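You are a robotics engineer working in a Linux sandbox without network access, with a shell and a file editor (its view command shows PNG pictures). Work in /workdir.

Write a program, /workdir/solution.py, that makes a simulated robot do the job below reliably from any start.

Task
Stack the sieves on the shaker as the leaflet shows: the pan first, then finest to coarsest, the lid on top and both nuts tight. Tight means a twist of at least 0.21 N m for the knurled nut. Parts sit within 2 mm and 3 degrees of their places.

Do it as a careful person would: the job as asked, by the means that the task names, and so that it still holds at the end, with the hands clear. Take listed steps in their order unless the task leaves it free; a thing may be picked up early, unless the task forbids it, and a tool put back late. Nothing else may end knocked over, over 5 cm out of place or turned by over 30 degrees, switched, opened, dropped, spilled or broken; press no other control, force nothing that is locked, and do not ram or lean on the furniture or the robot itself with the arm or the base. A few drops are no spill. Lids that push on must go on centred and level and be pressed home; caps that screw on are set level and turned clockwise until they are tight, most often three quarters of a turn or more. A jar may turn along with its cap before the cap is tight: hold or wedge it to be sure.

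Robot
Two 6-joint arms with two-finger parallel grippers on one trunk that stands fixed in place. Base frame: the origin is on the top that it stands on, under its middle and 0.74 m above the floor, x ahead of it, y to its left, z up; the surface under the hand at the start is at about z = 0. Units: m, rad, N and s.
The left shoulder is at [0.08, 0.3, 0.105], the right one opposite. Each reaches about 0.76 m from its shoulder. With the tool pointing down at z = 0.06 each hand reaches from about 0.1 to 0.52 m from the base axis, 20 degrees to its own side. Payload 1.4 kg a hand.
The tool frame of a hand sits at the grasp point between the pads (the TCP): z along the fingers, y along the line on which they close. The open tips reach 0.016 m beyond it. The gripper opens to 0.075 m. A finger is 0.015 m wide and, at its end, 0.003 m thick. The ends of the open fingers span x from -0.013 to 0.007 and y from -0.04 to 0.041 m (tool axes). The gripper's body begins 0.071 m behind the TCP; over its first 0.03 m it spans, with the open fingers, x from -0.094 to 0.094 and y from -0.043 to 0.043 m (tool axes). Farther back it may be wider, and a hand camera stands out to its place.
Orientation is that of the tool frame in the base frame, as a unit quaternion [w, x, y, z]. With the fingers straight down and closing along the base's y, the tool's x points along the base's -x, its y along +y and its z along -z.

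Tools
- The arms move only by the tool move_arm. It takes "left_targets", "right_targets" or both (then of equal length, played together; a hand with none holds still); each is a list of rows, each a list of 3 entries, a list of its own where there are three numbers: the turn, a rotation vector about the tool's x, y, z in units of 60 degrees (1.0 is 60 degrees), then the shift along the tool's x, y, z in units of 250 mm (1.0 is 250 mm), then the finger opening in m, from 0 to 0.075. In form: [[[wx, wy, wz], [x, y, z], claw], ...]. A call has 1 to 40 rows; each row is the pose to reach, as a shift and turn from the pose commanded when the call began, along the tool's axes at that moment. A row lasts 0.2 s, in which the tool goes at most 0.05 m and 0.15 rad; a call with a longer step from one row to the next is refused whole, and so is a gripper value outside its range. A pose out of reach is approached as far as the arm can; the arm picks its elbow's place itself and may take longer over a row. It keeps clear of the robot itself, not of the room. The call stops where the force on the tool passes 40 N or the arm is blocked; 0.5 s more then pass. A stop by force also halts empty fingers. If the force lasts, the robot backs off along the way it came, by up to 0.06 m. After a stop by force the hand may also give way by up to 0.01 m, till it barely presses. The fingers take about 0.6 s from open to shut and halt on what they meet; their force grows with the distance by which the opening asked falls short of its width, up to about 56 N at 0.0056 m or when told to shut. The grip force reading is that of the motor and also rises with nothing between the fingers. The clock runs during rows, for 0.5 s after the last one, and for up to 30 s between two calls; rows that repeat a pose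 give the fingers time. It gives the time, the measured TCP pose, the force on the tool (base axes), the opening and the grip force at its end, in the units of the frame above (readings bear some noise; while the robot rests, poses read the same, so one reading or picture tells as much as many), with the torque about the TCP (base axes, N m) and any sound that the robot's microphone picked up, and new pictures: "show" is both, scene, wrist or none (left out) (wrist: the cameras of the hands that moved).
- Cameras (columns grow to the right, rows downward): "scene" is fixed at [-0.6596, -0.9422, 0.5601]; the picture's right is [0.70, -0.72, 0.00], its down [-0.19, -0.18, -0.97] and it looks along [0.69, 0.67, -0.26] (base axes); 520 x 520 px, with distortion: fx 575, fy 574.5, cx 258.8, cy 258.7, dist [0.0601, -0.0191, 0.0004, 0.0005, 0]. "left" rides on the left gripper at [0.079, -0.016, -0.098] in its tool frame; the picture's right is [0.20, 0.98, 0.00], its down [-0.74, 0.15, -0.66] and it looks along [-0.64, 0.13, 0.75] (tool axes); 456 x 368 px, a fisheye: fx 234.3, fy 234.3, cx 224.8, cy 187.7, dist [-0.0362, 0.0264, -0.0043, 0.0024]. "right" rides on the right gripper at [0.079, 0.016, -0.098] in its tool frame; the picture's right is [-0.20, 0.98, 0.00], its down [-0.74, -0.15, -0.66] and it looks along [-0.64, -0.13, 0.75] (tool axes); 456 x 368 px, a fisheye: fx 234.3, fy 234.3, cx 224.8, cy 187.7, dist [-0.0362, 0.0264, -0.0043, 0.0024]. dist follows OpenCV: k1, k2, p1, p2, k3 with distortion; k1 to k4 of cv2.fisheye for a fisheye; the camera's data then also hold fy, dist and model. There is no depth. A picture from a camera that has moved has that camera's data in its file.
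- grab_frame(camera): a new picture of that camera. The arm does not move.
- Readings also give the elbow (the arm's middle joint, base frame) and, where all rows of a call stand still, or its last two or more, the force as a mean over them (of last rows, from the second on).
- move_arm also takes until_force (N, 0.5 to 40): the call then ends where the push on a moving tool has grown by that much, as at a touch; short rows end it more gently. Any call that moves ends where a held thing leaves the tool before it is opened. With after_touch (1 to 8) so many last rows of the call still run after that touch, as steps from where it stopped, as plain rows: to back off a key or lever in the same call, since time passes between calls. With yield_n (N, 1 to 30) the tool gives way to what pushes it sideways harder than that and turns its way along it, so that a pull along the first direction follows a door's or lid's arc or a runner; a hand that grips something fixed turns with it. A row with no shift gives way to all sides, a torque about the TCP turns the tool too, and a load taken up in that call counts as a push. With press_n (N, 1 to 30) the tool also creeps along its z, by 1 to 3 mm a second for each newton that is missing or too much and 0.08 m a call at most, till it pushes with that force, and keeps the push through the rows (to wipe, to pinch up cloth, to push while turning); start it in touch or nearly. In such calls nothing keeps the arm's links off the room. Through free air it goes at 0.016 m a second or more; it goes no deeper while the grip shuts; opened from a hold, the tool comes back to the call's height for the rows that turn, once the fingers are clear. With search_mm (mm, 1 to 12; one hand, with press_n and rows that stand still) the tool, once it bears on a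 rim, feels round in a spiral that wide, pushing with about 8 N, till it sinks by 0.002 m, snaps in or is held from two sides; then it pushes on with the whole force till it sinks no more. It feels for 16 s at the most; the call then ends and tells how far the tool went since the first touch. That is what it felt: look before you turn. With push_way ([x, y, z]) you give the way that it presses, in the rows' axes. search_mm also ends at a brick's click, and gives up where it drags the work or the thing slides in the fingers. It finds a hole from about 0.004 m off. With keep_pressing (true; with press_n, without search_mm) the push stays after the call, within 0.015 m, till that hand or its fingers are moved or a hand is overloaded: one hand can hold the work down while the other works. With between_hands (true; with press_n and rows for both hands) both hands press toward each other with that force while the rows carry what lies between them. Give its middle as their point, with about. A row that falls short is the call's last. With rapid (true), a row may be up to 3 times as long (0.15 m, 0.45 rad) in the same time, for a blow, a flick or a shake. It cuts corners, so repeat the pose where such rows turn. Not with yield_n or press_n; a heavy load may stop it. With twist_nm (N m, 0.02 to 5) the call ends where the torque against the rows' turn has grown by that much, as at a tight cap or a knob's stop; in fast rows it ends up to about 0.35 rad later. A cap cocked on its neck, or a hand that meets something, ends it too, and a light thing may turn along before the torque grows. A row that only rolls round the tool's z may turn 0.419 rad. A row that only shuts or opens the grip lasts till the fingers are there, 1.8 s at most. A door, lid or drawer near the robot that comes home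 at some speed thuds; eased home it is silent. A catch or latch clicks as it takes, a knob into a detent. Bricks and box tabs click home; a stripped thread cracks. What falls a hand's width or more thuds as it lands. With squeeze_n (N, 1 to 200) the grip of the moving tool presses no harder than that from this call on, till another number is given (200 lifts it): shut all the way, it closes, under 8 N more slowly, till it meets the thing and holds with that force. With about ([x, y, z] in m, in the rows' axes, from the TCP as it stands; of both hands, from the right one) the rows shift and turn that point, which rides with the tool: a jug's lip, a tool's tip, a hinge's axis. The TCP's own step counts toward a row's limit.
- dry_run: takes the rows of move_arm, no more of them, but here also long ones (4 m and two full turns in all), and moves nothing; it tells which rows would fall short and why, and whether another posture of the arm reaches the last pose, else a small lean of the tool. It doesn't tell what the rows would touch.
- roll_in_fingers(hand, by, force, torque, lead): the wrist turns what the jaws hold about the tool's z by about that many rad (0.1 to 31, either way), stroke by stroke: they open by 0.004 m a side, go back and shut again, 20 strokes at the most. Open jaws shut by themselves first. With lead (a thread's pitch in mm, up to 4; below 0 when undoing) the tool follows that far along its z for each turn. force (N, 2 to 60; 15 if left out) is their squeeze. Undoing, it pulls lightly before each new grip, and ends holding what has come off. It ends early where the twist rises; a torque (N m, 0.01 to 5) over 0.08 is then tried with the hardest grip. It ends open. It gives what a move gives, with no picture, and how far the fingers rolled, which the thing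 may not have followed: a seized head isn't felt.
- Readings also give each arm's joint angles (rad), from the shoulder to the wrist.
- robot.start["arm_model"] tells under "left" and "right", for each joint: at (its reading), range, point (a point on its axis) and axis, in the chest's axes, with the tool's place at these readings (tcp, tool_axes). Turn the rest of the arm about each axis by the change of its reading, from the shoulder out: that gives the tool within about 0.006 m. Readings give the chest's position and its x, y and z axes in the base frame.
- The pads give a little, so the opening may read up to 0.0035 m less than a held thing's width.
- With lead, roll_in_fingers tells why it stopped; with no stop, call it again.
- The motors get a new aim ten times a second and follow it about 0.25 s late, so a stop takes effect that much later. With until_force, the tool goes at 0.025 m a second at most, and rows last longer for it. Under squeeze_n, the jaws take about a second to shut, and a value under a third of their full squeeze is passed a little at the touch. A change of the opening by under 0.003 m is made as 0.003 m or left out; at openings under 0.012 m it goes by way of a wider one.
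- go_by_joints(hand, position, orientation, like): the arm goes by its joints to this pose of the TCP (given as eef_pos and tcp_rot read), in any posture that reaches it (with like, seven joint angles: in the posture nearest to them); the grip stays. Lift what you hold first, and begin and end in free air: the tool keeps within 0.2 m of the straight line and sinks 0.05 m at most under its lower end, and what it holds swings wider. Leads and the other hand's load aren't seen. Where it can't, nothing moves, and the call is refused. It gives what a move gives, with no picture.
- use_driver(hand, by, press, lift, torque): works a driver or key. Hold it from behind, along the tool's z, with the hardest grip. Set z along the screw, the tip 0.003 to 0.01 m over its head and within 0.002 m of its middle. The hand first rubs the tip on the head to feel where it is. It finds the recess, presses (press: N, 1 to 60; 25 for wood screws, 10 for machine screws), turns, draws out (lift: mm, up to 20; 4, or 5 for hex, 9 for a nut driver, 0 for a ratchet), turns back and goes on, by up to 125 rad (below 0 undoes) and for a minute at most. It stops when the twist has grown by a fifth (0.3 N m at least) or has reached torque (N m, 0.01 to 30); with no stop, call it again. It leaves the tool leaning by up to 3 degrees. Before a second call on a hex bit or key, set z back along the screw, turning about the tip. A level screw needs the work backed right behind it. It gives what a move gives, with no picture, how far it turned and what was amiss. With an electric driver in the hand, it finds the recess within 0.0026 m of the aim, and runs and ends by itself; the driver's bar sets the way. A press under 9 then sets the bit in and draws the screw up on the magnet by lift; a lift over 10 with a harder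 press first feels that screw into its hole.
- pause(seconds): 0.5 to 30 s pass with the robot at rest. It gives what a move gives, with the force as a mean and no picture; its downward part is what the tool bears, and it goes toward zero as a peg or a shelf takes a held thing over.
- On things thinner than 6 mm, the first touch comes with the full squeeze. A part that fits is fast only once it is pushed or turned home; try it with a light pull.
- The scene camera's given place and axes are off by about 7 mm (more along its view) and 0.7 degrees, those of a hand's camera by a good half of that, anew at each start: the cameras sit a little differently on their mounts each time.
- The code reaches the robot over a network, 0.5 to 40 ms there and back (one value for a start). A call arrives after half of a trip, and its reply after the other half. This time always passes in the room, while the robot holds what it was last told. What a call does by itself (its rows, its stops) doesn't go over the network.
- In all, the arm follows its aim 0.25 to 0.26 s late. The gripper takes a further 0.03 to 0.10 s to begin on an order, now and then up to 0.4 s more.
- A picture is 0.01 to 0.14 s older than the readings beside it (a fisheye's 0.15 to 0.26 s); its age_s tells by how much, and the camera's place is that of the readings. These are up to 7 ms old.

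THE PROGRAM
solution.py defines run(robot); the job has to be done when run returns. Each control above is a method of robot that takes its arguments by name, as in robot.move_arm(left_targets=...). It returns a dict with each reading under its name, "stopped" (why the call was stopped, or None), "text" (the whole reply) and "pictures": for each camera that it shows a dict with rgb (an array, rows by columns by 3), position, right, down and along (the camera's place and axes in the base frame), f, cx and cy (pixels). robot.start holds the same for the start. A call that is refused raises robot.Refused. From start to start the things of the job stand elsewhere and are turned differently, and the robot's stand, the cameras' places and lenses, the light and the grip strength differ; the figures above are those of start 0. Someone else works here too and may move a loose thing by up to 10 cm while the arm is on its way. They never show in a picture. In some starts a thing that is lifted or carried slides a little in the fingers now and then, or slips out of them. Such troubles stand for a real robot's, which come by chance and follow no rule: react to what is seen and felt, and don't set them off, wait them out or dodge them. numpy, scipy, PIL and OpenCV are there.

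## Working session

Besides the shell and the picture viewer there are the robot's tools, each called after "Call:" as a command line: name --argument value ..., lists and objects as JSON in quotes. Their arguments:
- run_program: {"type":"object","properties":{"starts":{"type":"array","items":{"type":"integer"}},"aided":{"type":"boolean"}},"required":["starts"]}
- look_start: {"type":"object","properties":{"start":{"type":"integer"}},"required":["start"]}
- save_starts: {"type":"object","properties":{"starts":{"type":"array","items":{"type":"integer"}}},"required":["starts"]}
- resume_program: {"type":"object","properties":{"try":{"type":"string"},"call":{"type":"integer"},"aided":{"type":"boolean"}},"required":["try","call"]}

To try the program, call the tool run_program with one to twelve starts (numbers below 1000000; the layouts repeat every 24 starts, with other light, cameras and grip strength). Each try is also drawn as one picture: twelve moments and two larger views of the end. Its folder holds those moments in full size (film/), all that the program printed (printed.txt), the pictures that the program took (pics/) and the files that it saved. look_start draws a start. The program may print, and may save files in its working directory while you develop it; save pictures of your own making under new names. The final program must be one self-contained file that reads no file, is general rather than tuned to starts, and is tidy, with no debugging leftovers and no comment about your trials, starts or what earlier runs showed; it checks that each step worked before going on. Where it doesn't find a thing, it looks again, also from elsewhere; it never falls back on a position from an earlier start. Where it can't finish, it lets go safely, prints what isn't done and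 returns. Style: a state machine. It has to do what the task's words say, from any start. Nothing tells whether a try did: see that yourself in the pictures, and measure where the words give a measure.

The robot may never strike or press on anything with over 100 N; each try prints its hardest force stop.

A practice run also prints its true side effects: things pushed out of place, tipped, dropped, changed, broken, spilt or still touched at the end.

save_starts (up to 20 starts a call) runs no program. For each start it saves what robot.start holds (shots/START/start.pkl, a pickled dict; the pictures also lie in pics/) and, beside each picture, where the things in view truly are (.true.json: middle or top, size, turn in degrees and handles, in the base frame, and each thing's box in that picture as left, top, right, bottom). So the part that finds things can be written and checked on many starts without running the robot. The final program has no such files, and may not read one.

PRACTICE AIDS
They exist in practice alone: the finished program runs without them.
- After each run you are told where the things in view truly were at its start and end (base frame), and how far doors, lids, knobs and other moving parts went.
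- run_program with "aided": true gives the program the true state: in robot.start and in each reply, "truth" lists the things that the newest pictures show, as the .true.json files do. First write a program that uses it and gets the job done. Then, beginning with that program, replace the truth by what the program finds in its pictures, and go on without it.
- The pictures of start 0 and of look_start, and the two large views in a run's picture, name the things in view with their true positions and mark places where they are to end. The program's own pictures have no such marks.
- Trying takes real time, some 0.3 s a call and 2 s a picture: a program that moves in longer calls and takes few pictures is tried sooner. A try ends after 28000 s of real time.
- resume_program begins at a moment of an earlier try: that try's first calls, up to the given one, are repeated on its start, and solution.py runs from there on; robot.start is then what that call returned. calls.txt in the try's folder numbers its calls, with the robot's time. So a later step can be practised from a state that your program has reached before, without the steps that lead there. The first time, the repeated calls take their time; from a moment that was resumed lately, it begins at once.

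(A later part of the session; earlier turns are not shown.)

View /workdir/view/scenes0.png

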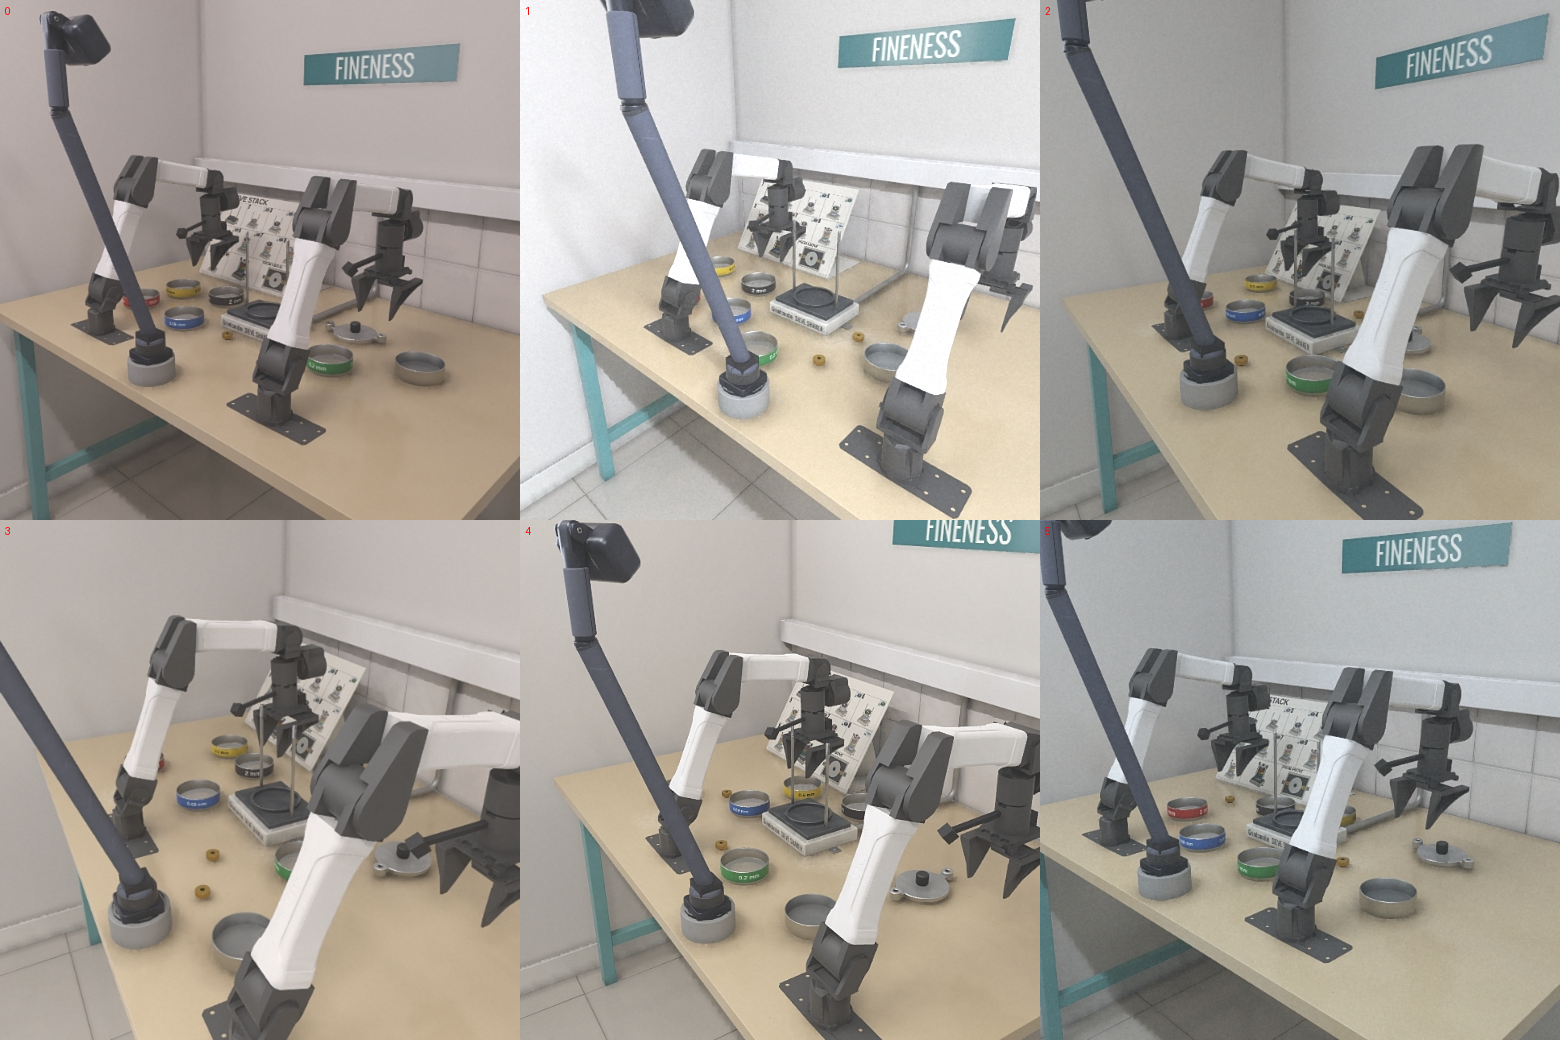

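View /workdir/view/scenes1.png

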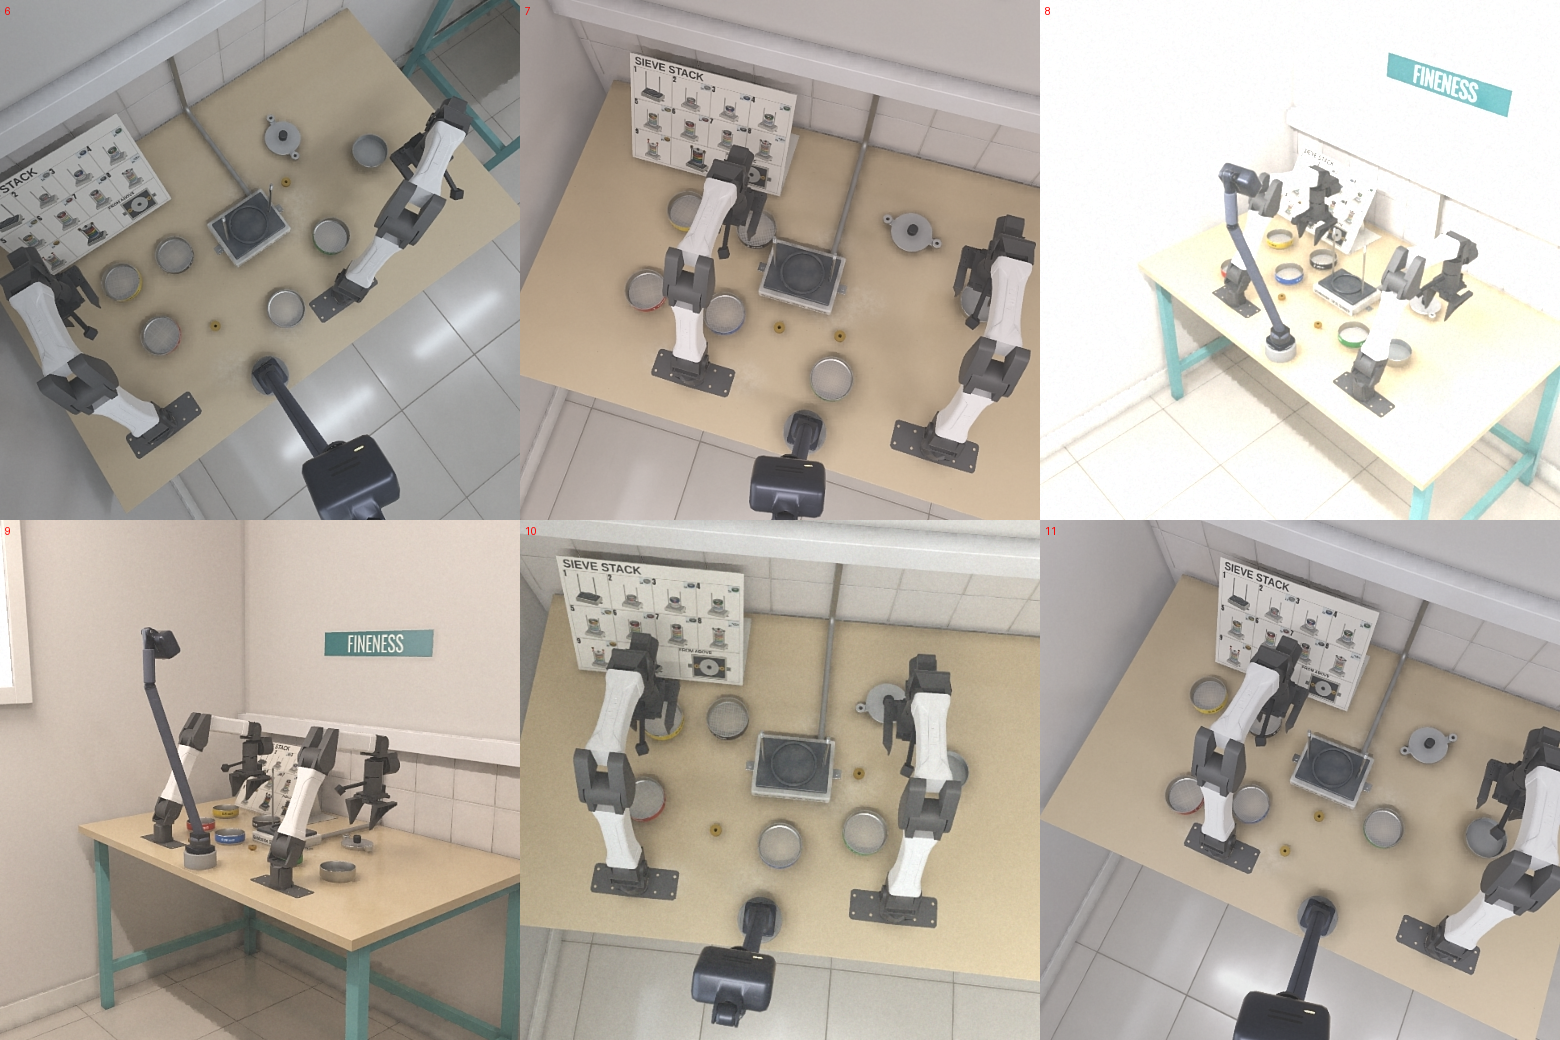

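View /workdir/view/scenes2.png

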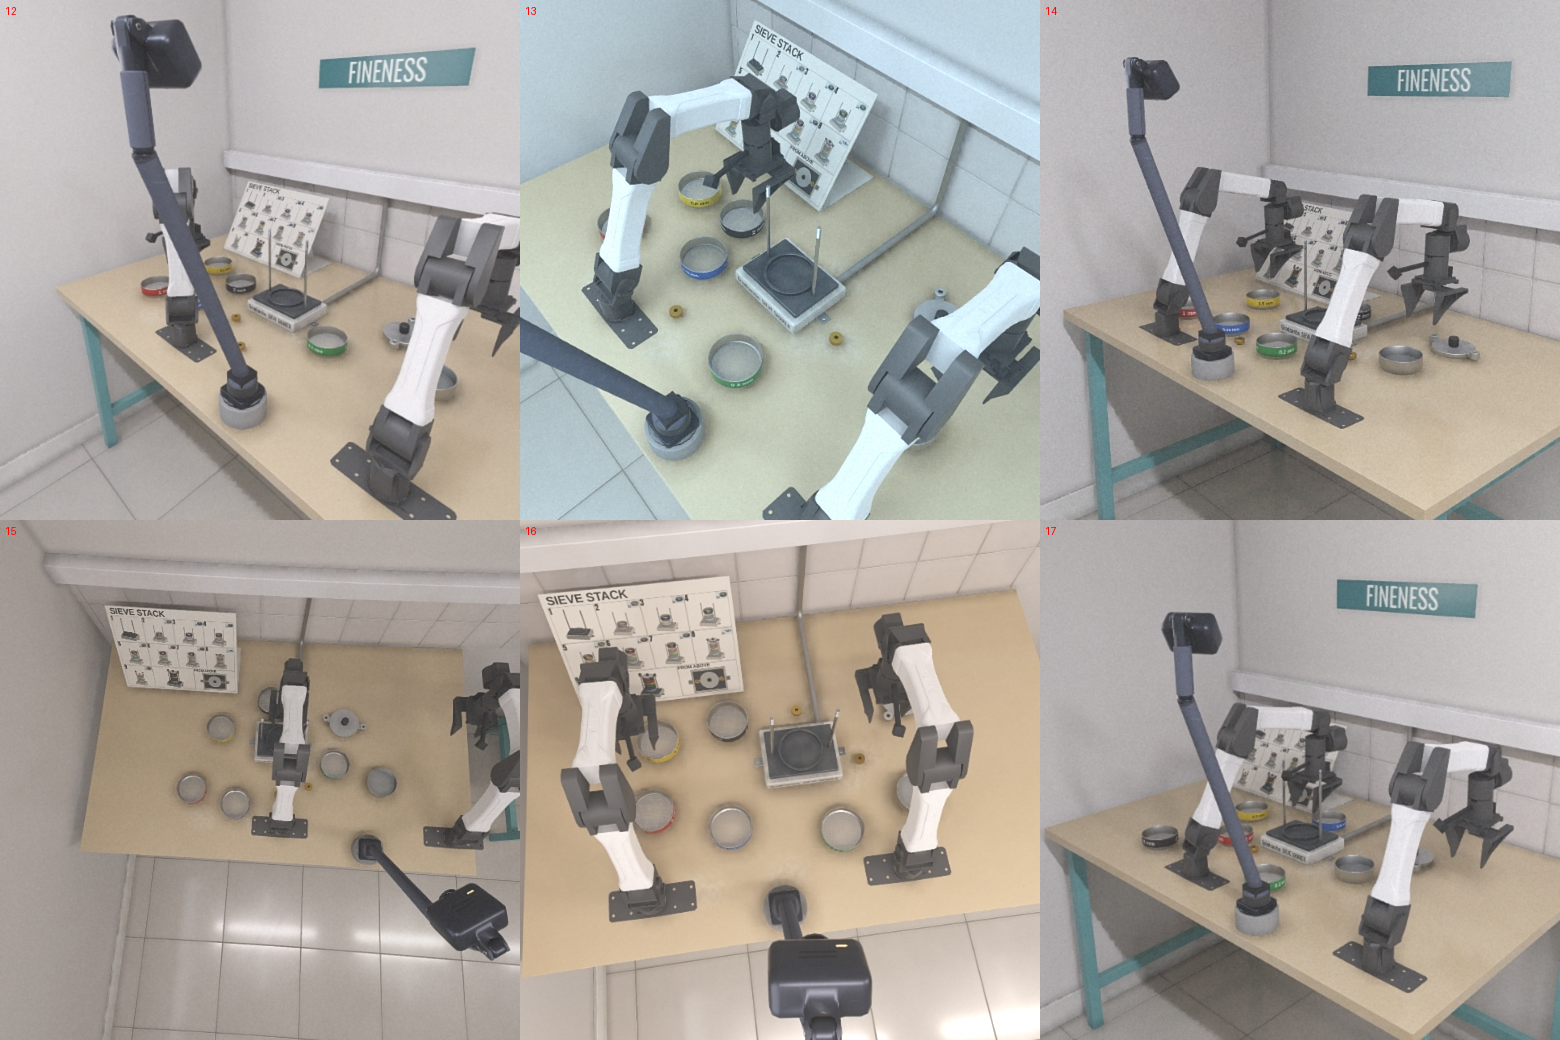

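View /workdir/view/scenes3.png

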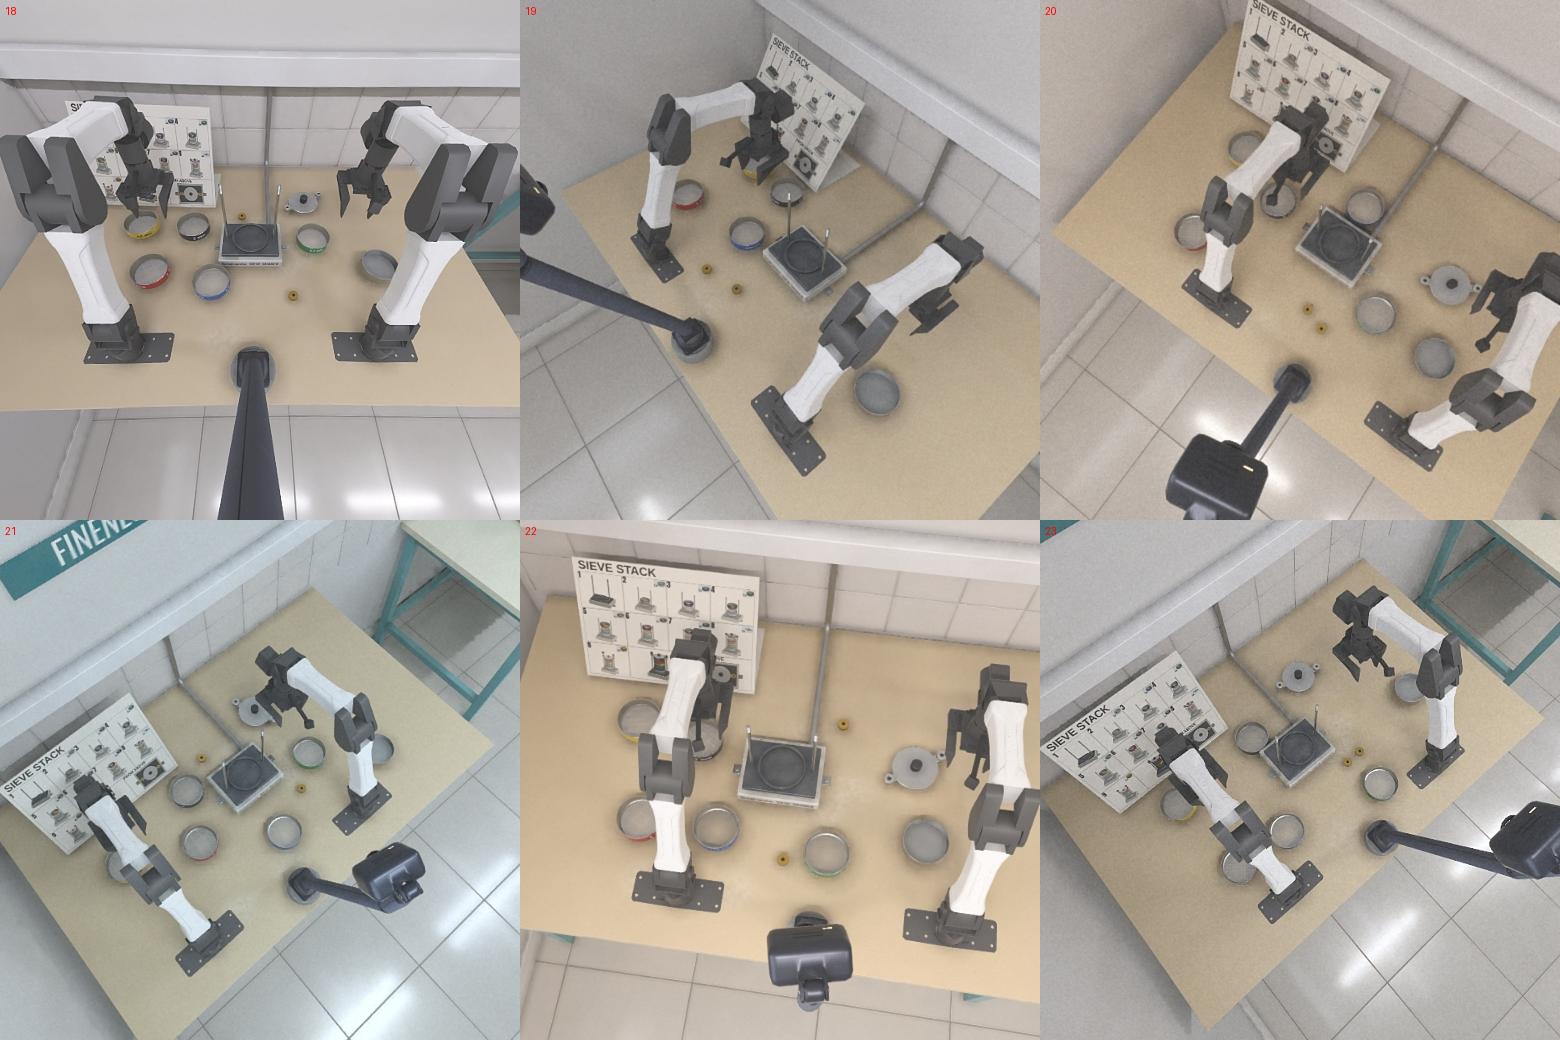

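```bash
cd /workdir; cat > dev/crops.py <<'E'
import json,pickle,numpy as np
from PIL import Image,ImageDraw
names=['blue sieve','green sieve','yellow sieve','red sieve','black sieve']
ss=[0,1,2,3,4,5,12,13,14,17,18,19]
M=Image.new('RGB',(250*6,170*10//1))
M=Image.new('RGB',(160*10,130*6))
for i,s in enumerate(ss):
    t=json.load(open(f'shots/{s}/pics/000_scene.true.json'))['things']
    d=pickle.load(open(f'shots/{s}/start.pkl','rb'))
    im=Image.fromarray(d['pictures']['scene']['rgb'])
    for j,n in enumerate(names):
        b=[x for x in t if x['name']==n][0].get('box')
        if b is None: continue
        c=im.crop(b).resize((160,130),Image.LANCZOS); ImageDraw.Draw(c).text((2,2),str(s),fill='red')
        M.paste(c,(160*(j+5*(i%2)),130*(i//2)))
M.save('view/a.png')
M=Image.new('RGB',(800*2,600))
for i,(s,b) in enumerate([(10,(30,25,240,180)),(22,(45,30,255,185))]):
    d=pickle.load(open(f'shots/{s}/start.pkl','rb'))
    M.paste(Image.fromarray(d['pictures']['scene']['rgb']).crop(b).resize((800,600),Image.LANCZOS),(800*i,0))
M.save('view/b.png')
E
python3 dev/crops.py
```

```text
(no output)
```

View /workdir/view/a.png

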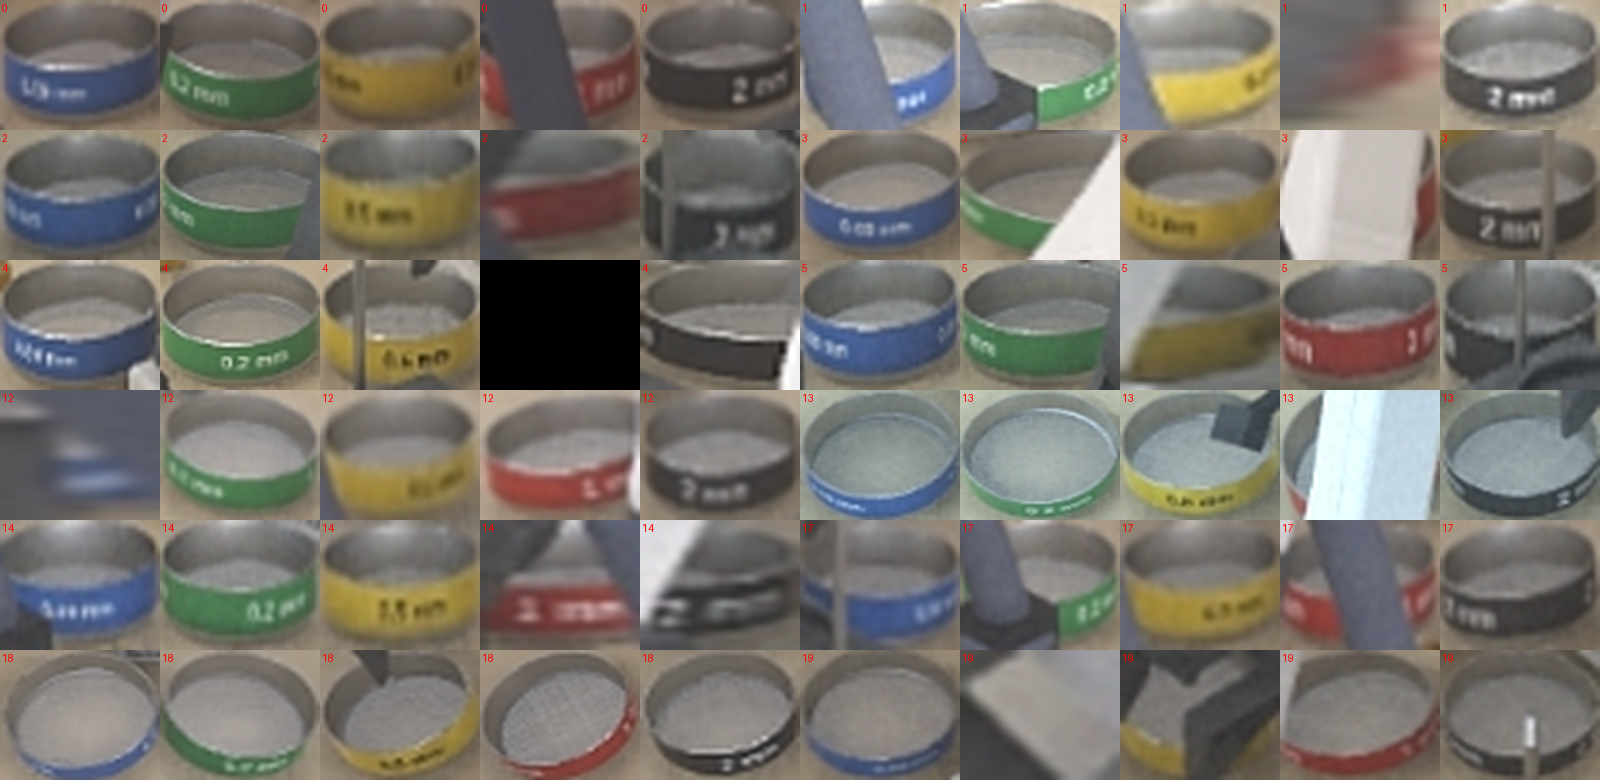

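View /workdir/view/b.png

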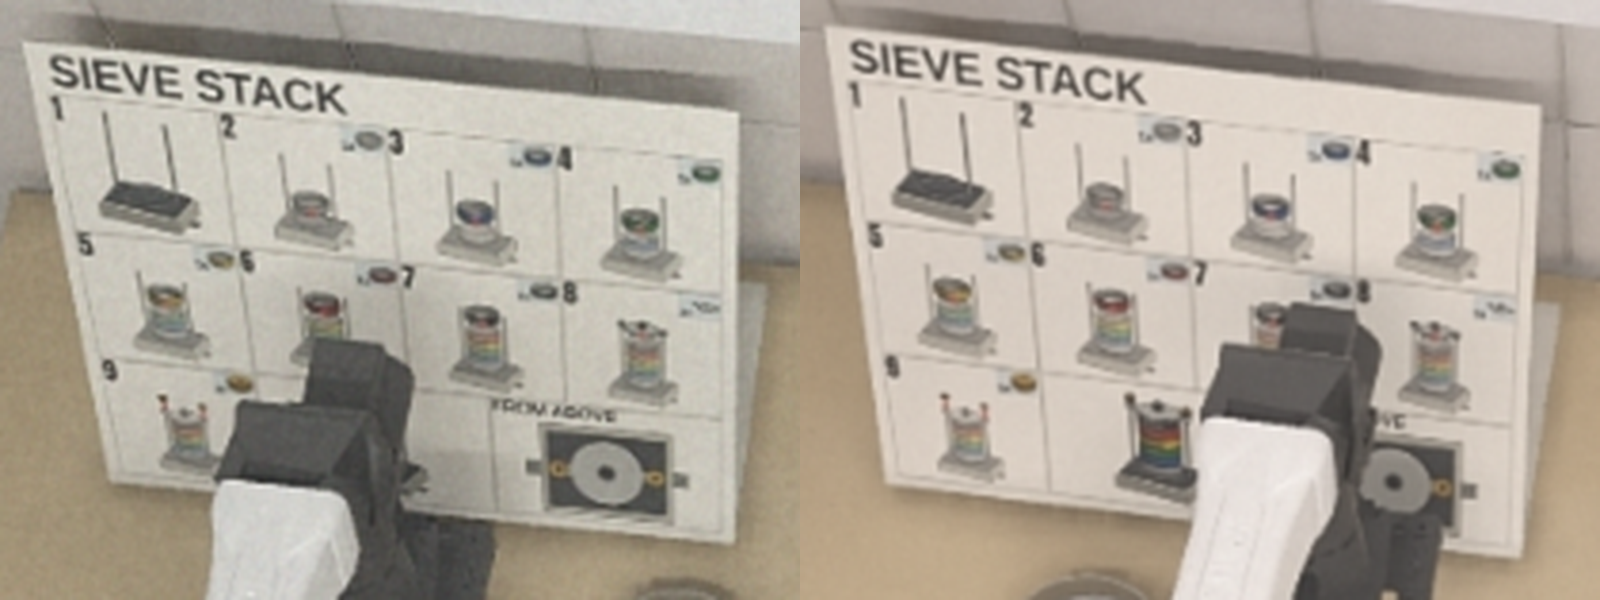

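```bash
cd /workdir; cat > dev/kin0.py <<'E'
import pickle,numpy as np
for s in (0,6,12,17,3):
    d=pickle.load(open(f'shots/{s}/start.pkl','rb'))
    for h in ('left','right'):
        m=d['arm_model'][h]
        from scipy.spatial.transform import Rotation as R
        # back to the zero pose
        P=np.array(m['point']);A=np.array(m['axis']);at=np.array(m['at']);t=np.array(m['tcp']);T=np.array(m['tool_axes']).T
        tgt=np.array([0,0,0,np.pi/2,np.pi/2,np.pi/2,0])
        for i in range(7):
            if i==2: continue
            r=R.from_rotvec(A[i]/np.linalg.norm(A[i])*(tgt[i]-at[i])).as_matrix()
            for j in range(i+1,7):
                P[j]=P[i]+r@(P[j]-P[i]);A[j]=r@A[j]
            t=P[i]+r@(t-P[i]);T=r@T
        np.set_printoptions(precision=4,suppress=True,linewidth=200)
        print(s,h,P[[0,1,3,4,5,6]].ravel(),t,'\n   ',A[[0,1,3,4,5,6]].ravel(),T.ravel())
E
python3 dev/kin0.py
cat > dev/w.py <<'E'
import pickle,sys
from PIL import Image,ImageDraw
ss=[15,3,4,17,12,2]
M=Image.new('RGB',(456*3,368*2))
for i,s in enumerate(ss):
    d=pickle.load(open(f'shots/{s}/start.pkl','rb'))
    im=Image.fromarray(d['pictures']['left']['rgb']); ImageDraw.Draw(im).text((5,5),str(s),fill='red')
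    M.paste(im,(456*(i%3),368*(i//3)))
    print(s,d['left_eef_pos'],d['left_tcp_rot'],d['left_wrist_force'],d['left_joint angles'])
M.save('view/a.png')
E
python3 dev/w.py
```

```text
0 left [ 0.06    0.3    -0.0409  0.08    0.2999  0.      0.08    0.2999  0.264   0.325   0.2999  0.324   0.3645  0.3     0.25    0.325   0.3     0.2147] [0.2809 0.3    0.0837] 
    [ 0.      0.     -1.     -0.0001  1.      0.     -0.0001  1.      0.     -0.0001  1.      0.      1.      0.0001 -0.0001  0.0001 -0.0001  1.    ] [-1.      0.     -0.0001 -0.      1.      0.0001  0.0001  0.     -1.    ]
0 right [ 0.06   -0.3    -0.0409  0.08   -0.3     0.      0.08   -0.2999  0.2641  0.3249 -0.3     0.3241  0.3645 -0.3     0.2501  0.3249 -0.3     0.2148] [ 0.281  -0.3     0.0837] 
    [ 0.      0.      1.     -0.      1.      0.     -0.      1.     -0.     -0.      1.     -0.     -1.     -0.0001 -0.      0.0001 -0.0001 -1.    ] [-1.     -0.0001  0.0001 -0.0001  1.     -0.0001 -0.     -0.0001 -1.    ]
6 left [ 0.06    0.3    -0.0409  0.08    0.3     0.      0.08    0.2999  0.264   0.3249  0.3     0.324   0.3645  0.3     0.25    0.325   0.3001  0.2147] [0.281  0.3    0.0837] 
    [ 0.  0. -1. -0.  1.  0. -0.  1. -0. -0.  1.  0.  1.  0.  0. -0. -0.  1.] [-1.     -0.      0.     -0.0001  1.      0.     -0.0001 -0.     -1.    ]
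6 right [ 0.06   -0.3    -0.0409  0.08   -0.3     0.      0.08   -0.3     0.2641  0.3249 -0.3     0.324   0.3645 -0.3001  0.25    0.325  -0.3     0.2147] [ 0.281  -0.2999  0.0837] 
    [ 0.      0.      1.     -0.      1.      0.     -0.      1.     -0.     -0.      1.     -0.     -1.     -0.     -0.0001  0.      0.0001 -1.    ] [-1.      0.      0.      0.      1.      0.0001 -0.0001  0.     -1.    ]
12 left [ 0.06    0.3    -0.0409  0.08    0.3    -0.      0.08    0.2999  0.2641  0.325   0.3     0.324   0.3645  0.3001  0.25    0.325   0.3     0.2148] [0.281  0.3    0.0838] 
    [ 0.      0.     -1.      0.      1.      0.      0.      1.     -0.      0.      1.      0.      1.     -0.      0.0001 -0.      0.      1.    ] [-1.     -0.      0.     -0.0001  1.     -0.     -0.      0.     -1.    ]
12 right [ 0.06   -0.3    -0.0409  0.08   -0.3    -0.      0.08   -0.2999  0.2641  0.325  -0.3     0.324   0.3645 -0.3     0.25    0.3249 -0.3     0.2147] [ 0.281  -0.3     0.0838] 
    [ 0.      0.      1.     -0.      1.      0.     -0.      1.     -0.     -0.      1.      0.     -1.     -0.0001  0.     -0.      0.0001 -1.    ] [-1.0001  0.     -0.      0.      1.      0.0001  0.0001  0.0001 -1.    ]
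17 left [ 0.06    0.3    -0.0409  0.08    0.3     0.      0.08    0.3     0.2641  0.325   0.3     0.324   0.3645  0.3     0.25    0.325   0.3     0.2147] [0.281  0.3    0.0838] 
    [ 0.      0.     -1.     -0.      1.      0.     -0.      1.      0.     -0.      1.     -0.      1.      0.      0.     -0.0001  0.0001  1.    ] [-1.     -0.0002  0.0001 -0.0001  1.     -0.0001 -0.0001 -0.     -1.    ]
17 right [ 0.06   -0.3    -0.0409  0.08   -0.3     0.      0.0799 -0.2999  0.264   0.3249 -0.2999  0.3241  0.3644 -0.3     0.25    0.325  -0.3     0.2148] [ 0.281  -0.3     0.0837] 
    [ 0.      0.      1.     -0.      1.      0.     -0.      1.      0.     -0.      1.      0.     -1.     -0.     -0.0002  0.0002 -0.     -1.    ] [-1.      0.      0.0002  0.      1.     -0.     -0.0002 -0.     -1.    ]
3 left [ 0.06    0.3    -0.0409  0.08    0.3     0.      0.08    0.2999  0.2641  0.3249  0.2999  0.324   0.3644  0.3001  0.2501  0.3249  0.3     0.2147] [0.281  0.3    0.0837] 
    [ 0.      0.     -1.     -0.      1.      0.     -0.      1.     -0.     -0.      1.     -0.      1.      0.      0.     -0.      0.0001  1.    ] [-1.      0.      0.     -0.      1.     -0.0001 -0.     -0.     -1.    ]
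3 right [ 0.06   -0.3    -0.0409  0.08   -0.3     0.      0.08   -0.3     0.264   0.3249 -0.3     0.324   0.3645 -0.2999  0.2501  0.3249 -0.3     0.2147] [ 0.2809 -0.2999  0.0838] 
    [ 0.      0.      1.     -0.      1.      0.     -0.      1.     -0.     -0.      1.     -0.     -1.     -0.      0.     -0.      0.0001 -1.    ] [-1.     -0.0001 -0.     -0.0001  1.      0.0001  0.0001  0.0001 -1.    ]
15 [0.4019, 0.3001, 0.1159] [0.001, -0.004, 1.0, 0.006] [-0.5, -0.2, 0.5] [0.003, 0.445, 0.0, 1.316, 1.381, 1.583, 0.012]
3 [0.3972, 0.2944, 0.1429] [0.003, -0.003, 1.0, -0.007] [-0.4, 0.0, 0.4] [0.009, 0.433, 0.0, 1.225, 1.48, 1.557, 0.014]
4 [0.3977, 0.2981, 0.1325] [-0.007, -0.009, 1.0, -0.006] [0.7, 0.3, -0.3] [-0.002, 0.447, 0.0, 1.248, 1.459, 1.559, 0.016]
17 [0.3887, 0.2209, 0.1237] [-0.004, 0.008, 1.0, 0.007] [0.1, -0.2, -0.2] [0.216, 0.44, 0.0, 1.293, 1.421, 1.583, 0.199]
12 [0.1958, 0.5237, 0.1232] [-0.003, -0.005, 1.0, 0.006] [0.1, 0.1, -0.3] [-0.888, 0.052, 0.0, 1.78, 1.302, 1.583, -0.878]
2 [0.3982, 0.2939, 0.1173] [-0.001, -0.003, 1.0, -0.006] [0.4, 0.3, 0.4] [0.01, 0.433, 0.0, 1.326, 1.384, 1.559, 0.016]
```

View /workdir/view/a.png

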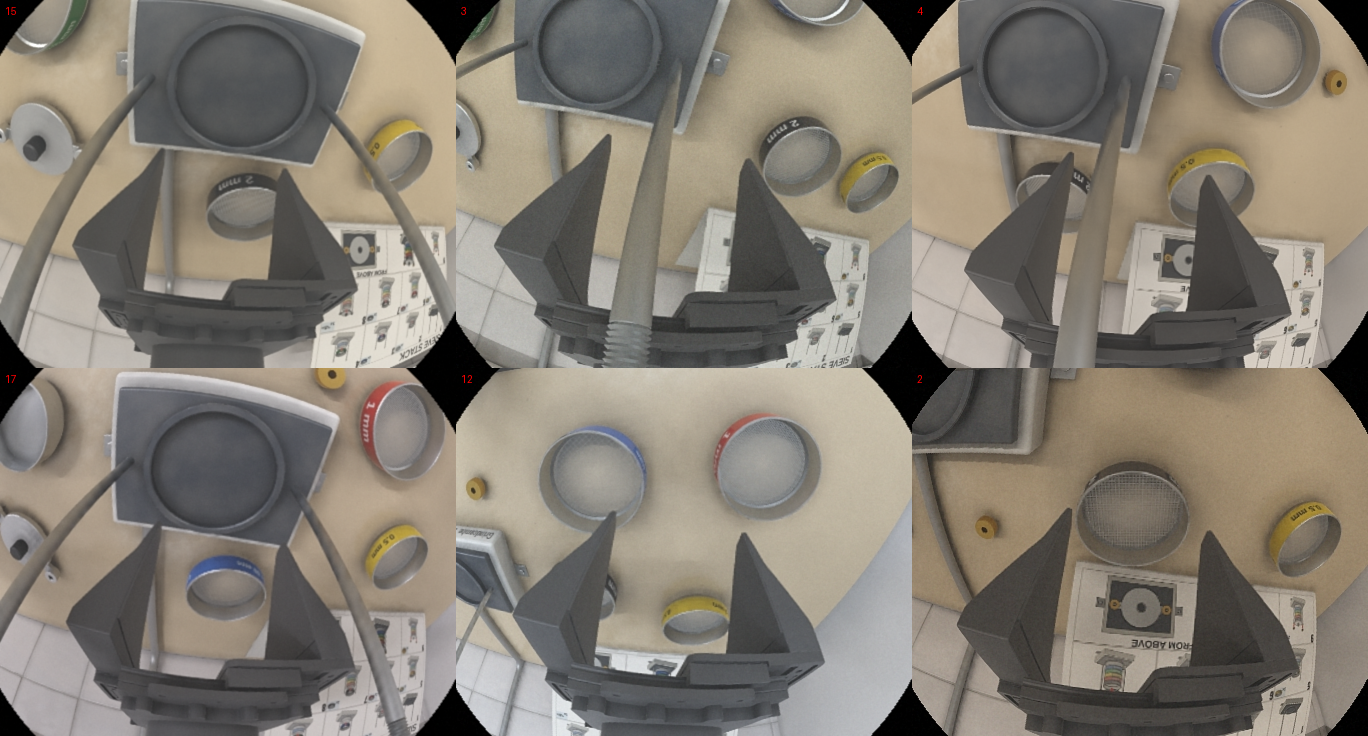

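```bash
cd /workdir; cat > dev/base.py <<'E'
import numpy as np, cv2, pickle, os, time
from scipy.spatial.transform import Rotation as Rot
np.set_printoptions(precision=4,suppress=True,linewidth=200)
def rx(a): c,s=np.cos(a),np.sin(a); return np.array([[1,0,0],[0,c,-s],[0,s,c]])
def ry(a): c,s=np.cos(a),np.sin(a); return np.array([[c,0,s],[0,1,0],[-s,0,c]])
def rz(a): c,s=np.cos(a),np.sin(a); return np.array([[c,-s,0],[s,c,0],[0,0,1]])
def pose(R,p):
    T=np.eye(4);T[:3,:3]=R;T[:3,3]=p;return T
def inv(T): return pose(T[:3,:3].T,-T[:3,:3].T@T[:3,3])
def rotvec(R): return Rot.from_matrix(R).as_rotvec()
def rotm(v): return Rot.from_rotvec(v).as_matrix()
DOWN=np.diag([-1.,1,-1])
BASE={'left':np.array([0.06,0.3,0.105]),'right':np.array([0.06,-0.3,0.105])}
LO=np.array([-2.58,-1.535,0.035,-1.535,-1.535,-2.059]);HI=np.array([2.58,2.059,3.054,1.535,1.535,2.059])
L1=0.264;L2=np.hypot(.245,.06);A2=np.arctan2(.06,.245)
def fk(h,q):
    T=pose(rz(q[0]),BASE[h])@pose(ry(q[1]),[.02,0,0])@pose(ry(q[2]-np.pi/2),[0,0,L1])@pose(ry(q[3]-np.pi/2),[.245,0,.06])@pose(rx(q[4])@rz(q[5]),[0,0,-.074])@pose(DOWN,[-.044,0,-.1663])
    return T
def ik(h,T):
    R=T[:3,:3];W=T[:3,3]+R@[-.044,0,-.1663]-BASE[h]
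    q1=np.arctan2(W[1],W[0]);M=rz(-q1)@R@DOWN
    q5=np.arcsin(np.clip(-M[1,2],-1,1));ph=np.arctan2(M[0,2],M[2,2]);q6=np.arctan2(M[1,0],M[1,1])
    r=np.hypot(W[0],W[1])-.02+.074*np.sin(ph);z=W[2]+.074*np.cos(ph)
    c=(r*r+z*z-L1*L1-L2*L2)/(2*L1*L2)
    if abs(c)>1: return None
    e=np.arccos(c);q2=np.arctan2(r,z)-np.arctan2(L2*np.sin(e),L1+L2*c);q3=e+A2
    return np.array([q1,q2,q3,ph+np.pi-q2-q3,q5,q6])
def joints(h,r):
    a=np.array(r[h+'_joint angles']);s=-1 if h=='left' else 1
    return np.array([s*a[0],a[1],a[3],a[4],-s*(a[5]-np.pi/2),-s*a[6]])
def read(h,r):
    w,x,y,z=r[h+'_tcp_rot'];return pose(Rot.from_quat([x,y,z,w]).as_matrix(),r[h+'_eef_pos'])
def ok(h,T,m=0.03):
    q=ik(h,T);return q is not None and np.all(q>LO+m) and np.all(q<HI-m)
def tool(p,az,tilt,roll=0):
    return pose(rz(az)@ry(-tilt)@rz(roll)@DOWN,p)
def rows_for(T0,Ts,g):
    out=[]
    for T in Ts:
        D=inv(T0)@T;out.append([list(rotvec(D[:3,:3])/(np.pi/3)),list(D[:3,3]/.25),g])
    return out
def line(T0,T1,step=.04,turn=.12):
    v=rotvec(T0[:3,:3].T@T1[:3,:3]);d=T1[:3,3]-T0[:3,3]
    n=max(1,int(np.ceil(max(np.linalg.norm(d)/step,np.linalg.norm(v)/turn))))
    return [pose(T0[:3,:3]@rotm(v*k/n),T0[:3,3]+d*k/n) for k in range(1,n+1)]
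def jline(h,T0,T1,step=.04,turn=.12):
    q0,q1=ik(h,T0),ik(h,T1)
    for n in range(1,200):
        Ts=[fk(h,q0+(q1-q0)*k/n) for k in range(n+1)]
        if all(np.linalg.norm(a[:3,3]-b[:3,3])<step and np.linalg.norm(rotvec(a[:3,:3].T@b[:3,:3]))<turn for a,b in zip(Ts,Ts[1:])): return Ts[1:]
def diff(A,B):
    return np.r_[(B[:3,3]-A[:3,3])*1000,np.degrees(rotvec(B[:3,:3]@A[:3,:3].T))]
E
python3 - <<'E'
import sys;sys.path.insert(0,'/workdir/dev')
from base import *
for s in (0,6,12,17):
    d=pickle.load(open(f'/workdir/shots/{s}/start.pkl','rb'))
    for h in BASE:
        T=read(h,d);print(joints(h,d),ik(h,T),diff(T,fk(h,joints(h,d))))
E
cat dev/base.py > solution.py; cat >> solution.py <<'E'
def run(robot):
    print(os.getcwd(),os.listdir('.'),os.path.exists('/workdir/dev'),[a for a in dir(robot) if not a.startswith('_')])
    r=robot.start
    try:
        d=robot.dry_run(left_targets=[[[0,0,0],[0,0,0],0.075],[[0,0,0],[0,0,-.2],0.075],[[0,0,0],[0,0,-.6],0.075]]);print(d)
    except Exception as e: print(repr(e))
    C={h:read(h,r) for h in BASE}
    def go(h,T,j=True,g=.075,**k):
        Ts=jline(h,C[h],T) if j else line(C[h],T)
        t=time.time()
        r=robot.move_arm(**{h+'_targets':rows_for(C[h],Ts,g)},**k);C[h]=T
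        print(h,len(Ts),r['t'],round(time.time()-t,2),r['stopped'],diff(T,read(h,r)),np.degrees(joints(h,r)-ik(h,T)),r[h+'_wrist_force'],r[h+'_ft_torque'])
        return r
    for h in BASE:
        r=go(h,tool([.40,BASE[h][1],.33],0,.7),show='wrist')
        print(r['text'],r.keys())
    log=[]
    for h in BASE:
        s=1 if h=='left' else -1
        for az,rr,z,tl in [(-.7,.3,.33,.65),(-.7,.2,.33,.55),(-.7,.15,.3,.35),(-1.3,.15,.3,.35),(0,.15,.3,.35),(.7,.15,.3,.35),(.7,.25,.33,.55),(0,.25,.33,.55)]:
            p=BASE[h]*[1,1,0]+[rr*np.cos(az*s),rr*np.sin(az*s),z]
            T=tool(p,az*s,tl)
            if not ok(h,T): print('no',az,rr,z,tl,ik(h,T));continue
            r=go(h,T,show='wrist');log.append(r)
    r=robot.pause(seconds=2);print(diff(C['right'],read('right',r)))
    robot.grab_frame(camera='scene')
    pickle.dump(log,open('log.pkl','wb'))
E
```

```text
[-0.012   0.433   1.332   1.381  -0.0118  0.014 ] [-0.0121  0.4327  1.3312  1.3814 -0.0121  0.0141] [-0.0627  0.0704 -0.2585  0.015   0.0321  0.0013]
[ 0.009   0.443   1.286   1.422   0.0088 -0.014 ] [ 0.0089  0.4419  1.2873  1.4223  0.0081 -0.0148] [ 0.3706  0.1234 -0.0953  0.0396 -0.0285  0.0546]
[-0.009   0.433   1.354   1.356  -0.0088  0.016 ] [-0.0094  0.4328  1.3538  1.3569 -0.008   0.0154] [ 0.1751 -0.0141 -0.1446 -0.0444 -0.0276  0.0578]
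[-1.087   0.387   1.391   1.361  -0.0072  1.075 ] [-1.0872  0.387   1.3921  1.3591 -0.0064  1.0752] [-0.1548  0.1432  0.3198  0.0189  0.065  -0.0008]
[ 0.888   0.052   1.78    1.302   0.0122 -0.878 ] [ 0.8876  0.0525  1.78    1.3037  0.0123 -0.8777] [ 0.176   0.3616  0.0574  0.0929 -0.0792  0.0019]
[ 0.009   0.44    1.286   1.424   0.0108 -0.014 ] [ 0.0096  0.4394  1.2866  1.4235  0.0081 -0.0136] [ 0.0284  0.2511 -0.0445  0.1545  0.0304 -0.0604]
[-0.216   0.44    1.293   1.421   0.0122  0.199 ] [-0.2162  0.4391  1.2938  1.4194  0.012   0.2003] [-0.1682  0.1856 -0.0391  0.0291  0.0934 -0.0611]
[ 0.009   0.459   1.251   1.449   0.0108 -0.014 ] [ 0.0095  0.4605  1.2506  1.4504  0.0102 -0.0154] [ 0.214  -0.1311  0.3182  0.0342 -0.1418  0.0509]
```

Call:
run_program --starts '[0]' --aided true

```text
start 0: the program ran to its end; ended at 10 s after 7 calls; force stops 0; side effects: none; picture: runs/004_start0/film.png
truly, at the start (base frame, m): sieve pan middle [0.405, -0.407, 0.017], turned 177.0 degrees; blue sieve middle [0.236, 0.183, 0.017], turned -61.0 degrees; green sieve middle [0.299, -0.246, 0.017], turned -84.0 degrees; yellow sieve middle [0.392, 0.381, 0.017], turned -91.0 degrees; red sieve middle [0.248, 0.393, 0.017], turned -2.0 degrees; black sieve middle [0.432, 0.231, 0.017], turned -131.0 degrees; clamp lid middle [0.486, -0.186, 0.019], turned 100.0 degrees; knurled nut middle [0.3, -0.147, 0.008], turned -75.0 degrees; knurled nut middle [0.25, 0.032, 0.008], turned -48.0 degrees; leaflet middle [0.67, 0.312, 0.133], turned -90.0 degrees
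truly, at the end (base frame, m): sieve pan middle [0.405, -0.407, 0.017], turned 177.0 degrees; blue sieve middle [0.236, 0.183, 0.017], turned -61.0 degrees; green sieve middle [0.299, -0.246, 0.017], turned -84.0 degrees; yellow sieve middle [0.392, 0.381, 0.017], turned -91.0 degrees; red sieve middle [0.248, 0.393, 0.017], turned -2.0 degrees; black sieve middle [0.432, 0.231, 0.017], turned -131.0 degrees; clamp lid middle [0.486, -0.186, 0.019], turned 100.0 degrees; knurled nut middle [0.3, -0.147, 0.008], turned -75.0 degrees; knurled nut middle [0.25, 0.032, 0.008], turned -48.0 degrees
]
left_wrist_force: [1.3, 0.3, 0.9]
left_ft_torque: [0.0, -0.01, -0.04]
left_finger_gap: 0.0749
left_grasp_force: 0.1
left_joint angles: [0.005, 0.065, 0.0, 1.002, 1.377, 1.562, 0.007]
left_elbow: [0.0968, 0.3, 0.3681]
right_eef_pos: [0.3983, -0.2977, 0.3203]
right_tcp_rot: [0.327, 0.001, 0.945, 0.007]
right_wrist_force: [-0.2, 0.3, -0.8]
right_ft_torque: [0.02, -0.02, -0.03]
right_finger_gap: 0.0749
right_grasp_force: 0.0
right_joint angles: [0.0, 0.061, 0.0, 1.021, 1.393, 1.559, 0.007]
right_elbow: [0.0959, -0.2999, 0.369]
right joints allow a turn about the tool's z of: [2.094, -2.094]
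chest position: [-0.0001, 0.0001, 0.105]
chest axes: [[1.0, 0.0, 0.0], [0.0, 1.0, 0.0], [0.0, 0.0, 1.0]] dict_keys(['stopped', 'text', 't', 'left_eef_pos', 'left_tcp_rot', 'left_wrist_force', 'left_ft_torque', 'left_finger_gap', 'left_grasp_force', 'left_joint angles', 'left_elbow', 'right_eef_pos', 'right_tcp_rot', 'right_wrist_force', 'right_ft_torque', 'right_finger_gap', 'right_grasp_force', 'right_joint angles', 'right_elbow', "right joints allow a turn about the tool's z of", 'chest position', 'chest axes', 'truth', 'pictures'])
left 6 5.4 2.58 None [ 4.9473 -4.0347  1.9    -0.9302 -0.5997 -0.3616] [ 0.4011  0.4332 -0.4157 -1.1401 -0.6759 -0.4011] [-0.2, -0.5, 1.0] [0.0, -0.03, 0.02]
no -0.7 0.2 0.33 0.55 [-0.7    -0.2507  1.1647  1.6776 -0.     -0.    ]
no -0.7 0.15 0.3 0.35 [-0.7    -0.3178  1.3052  1.8042 -0.      0.    ]
no -1.3 0.15 0.3 0.35 [-1.3    -0.3178  1.3052  1.8042  0.     -0.    ]
no 0 0.15 0.3 0.35 [ 0.     -0.3178  1.3052  1.8042 -0.      0.    ]
no 0.7 0.15 0.3 0.35 [ 0.7    -0.3178  1.3052  1.8042 -0.     -0.    ]
no 0.7 0.25 0.33 0.55 [ 0.7    -0.0912  1.0494  1.6334  0.      0.    ]
no 0 0.25 0.33 0.55 [ 0.     -0.0912  1.0494  1.6334 -0.      0.    ]
right 6 7.1 2.77 None [ 9.6473  4.5347  1.8     0.8136 -0.9129  0.3052] [-0.8021  0.9488 -0.7021 -1.5412  0.6759  0.8021] [1.1, 0.5, 1.7] [-0.02, -0.07, 0.01]
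no -0.7 0.2 0.33 0.55 [ 0.7    -0.2507  1.1647  1.6776  0.      0.    ]
no -0.7 0.15 0.3 0.35 [ 0.7    -0.3178  1.3052  1.8042  0.     -0.    ]
no -1.3 0.15 0.3 0.35 [ 1.3    -0.3178  1.3052  1.8042 -0.      0.    ]
no 0 0.15 0.3 0.35 [ 0.     -0.3178  1.3052  1.8042 -0.      0.    ]
no 0.7 0.15 0.3 0.35 [-0.7    -0.3178  1.3052  1.8042  0.      0.    ]
no 0.7 0.25 0.33 0.55 [-0.7    -0.0912  1.0494  1.6334 -0.     -0.    ]
no 0 0.25 0.33 0.55 [ 0.     -0.0912  1.0494  1.6334 -0.      0.    ]
[ 7.6473  4.9347  1.1     0.6055 -0.873   0.4873]
```

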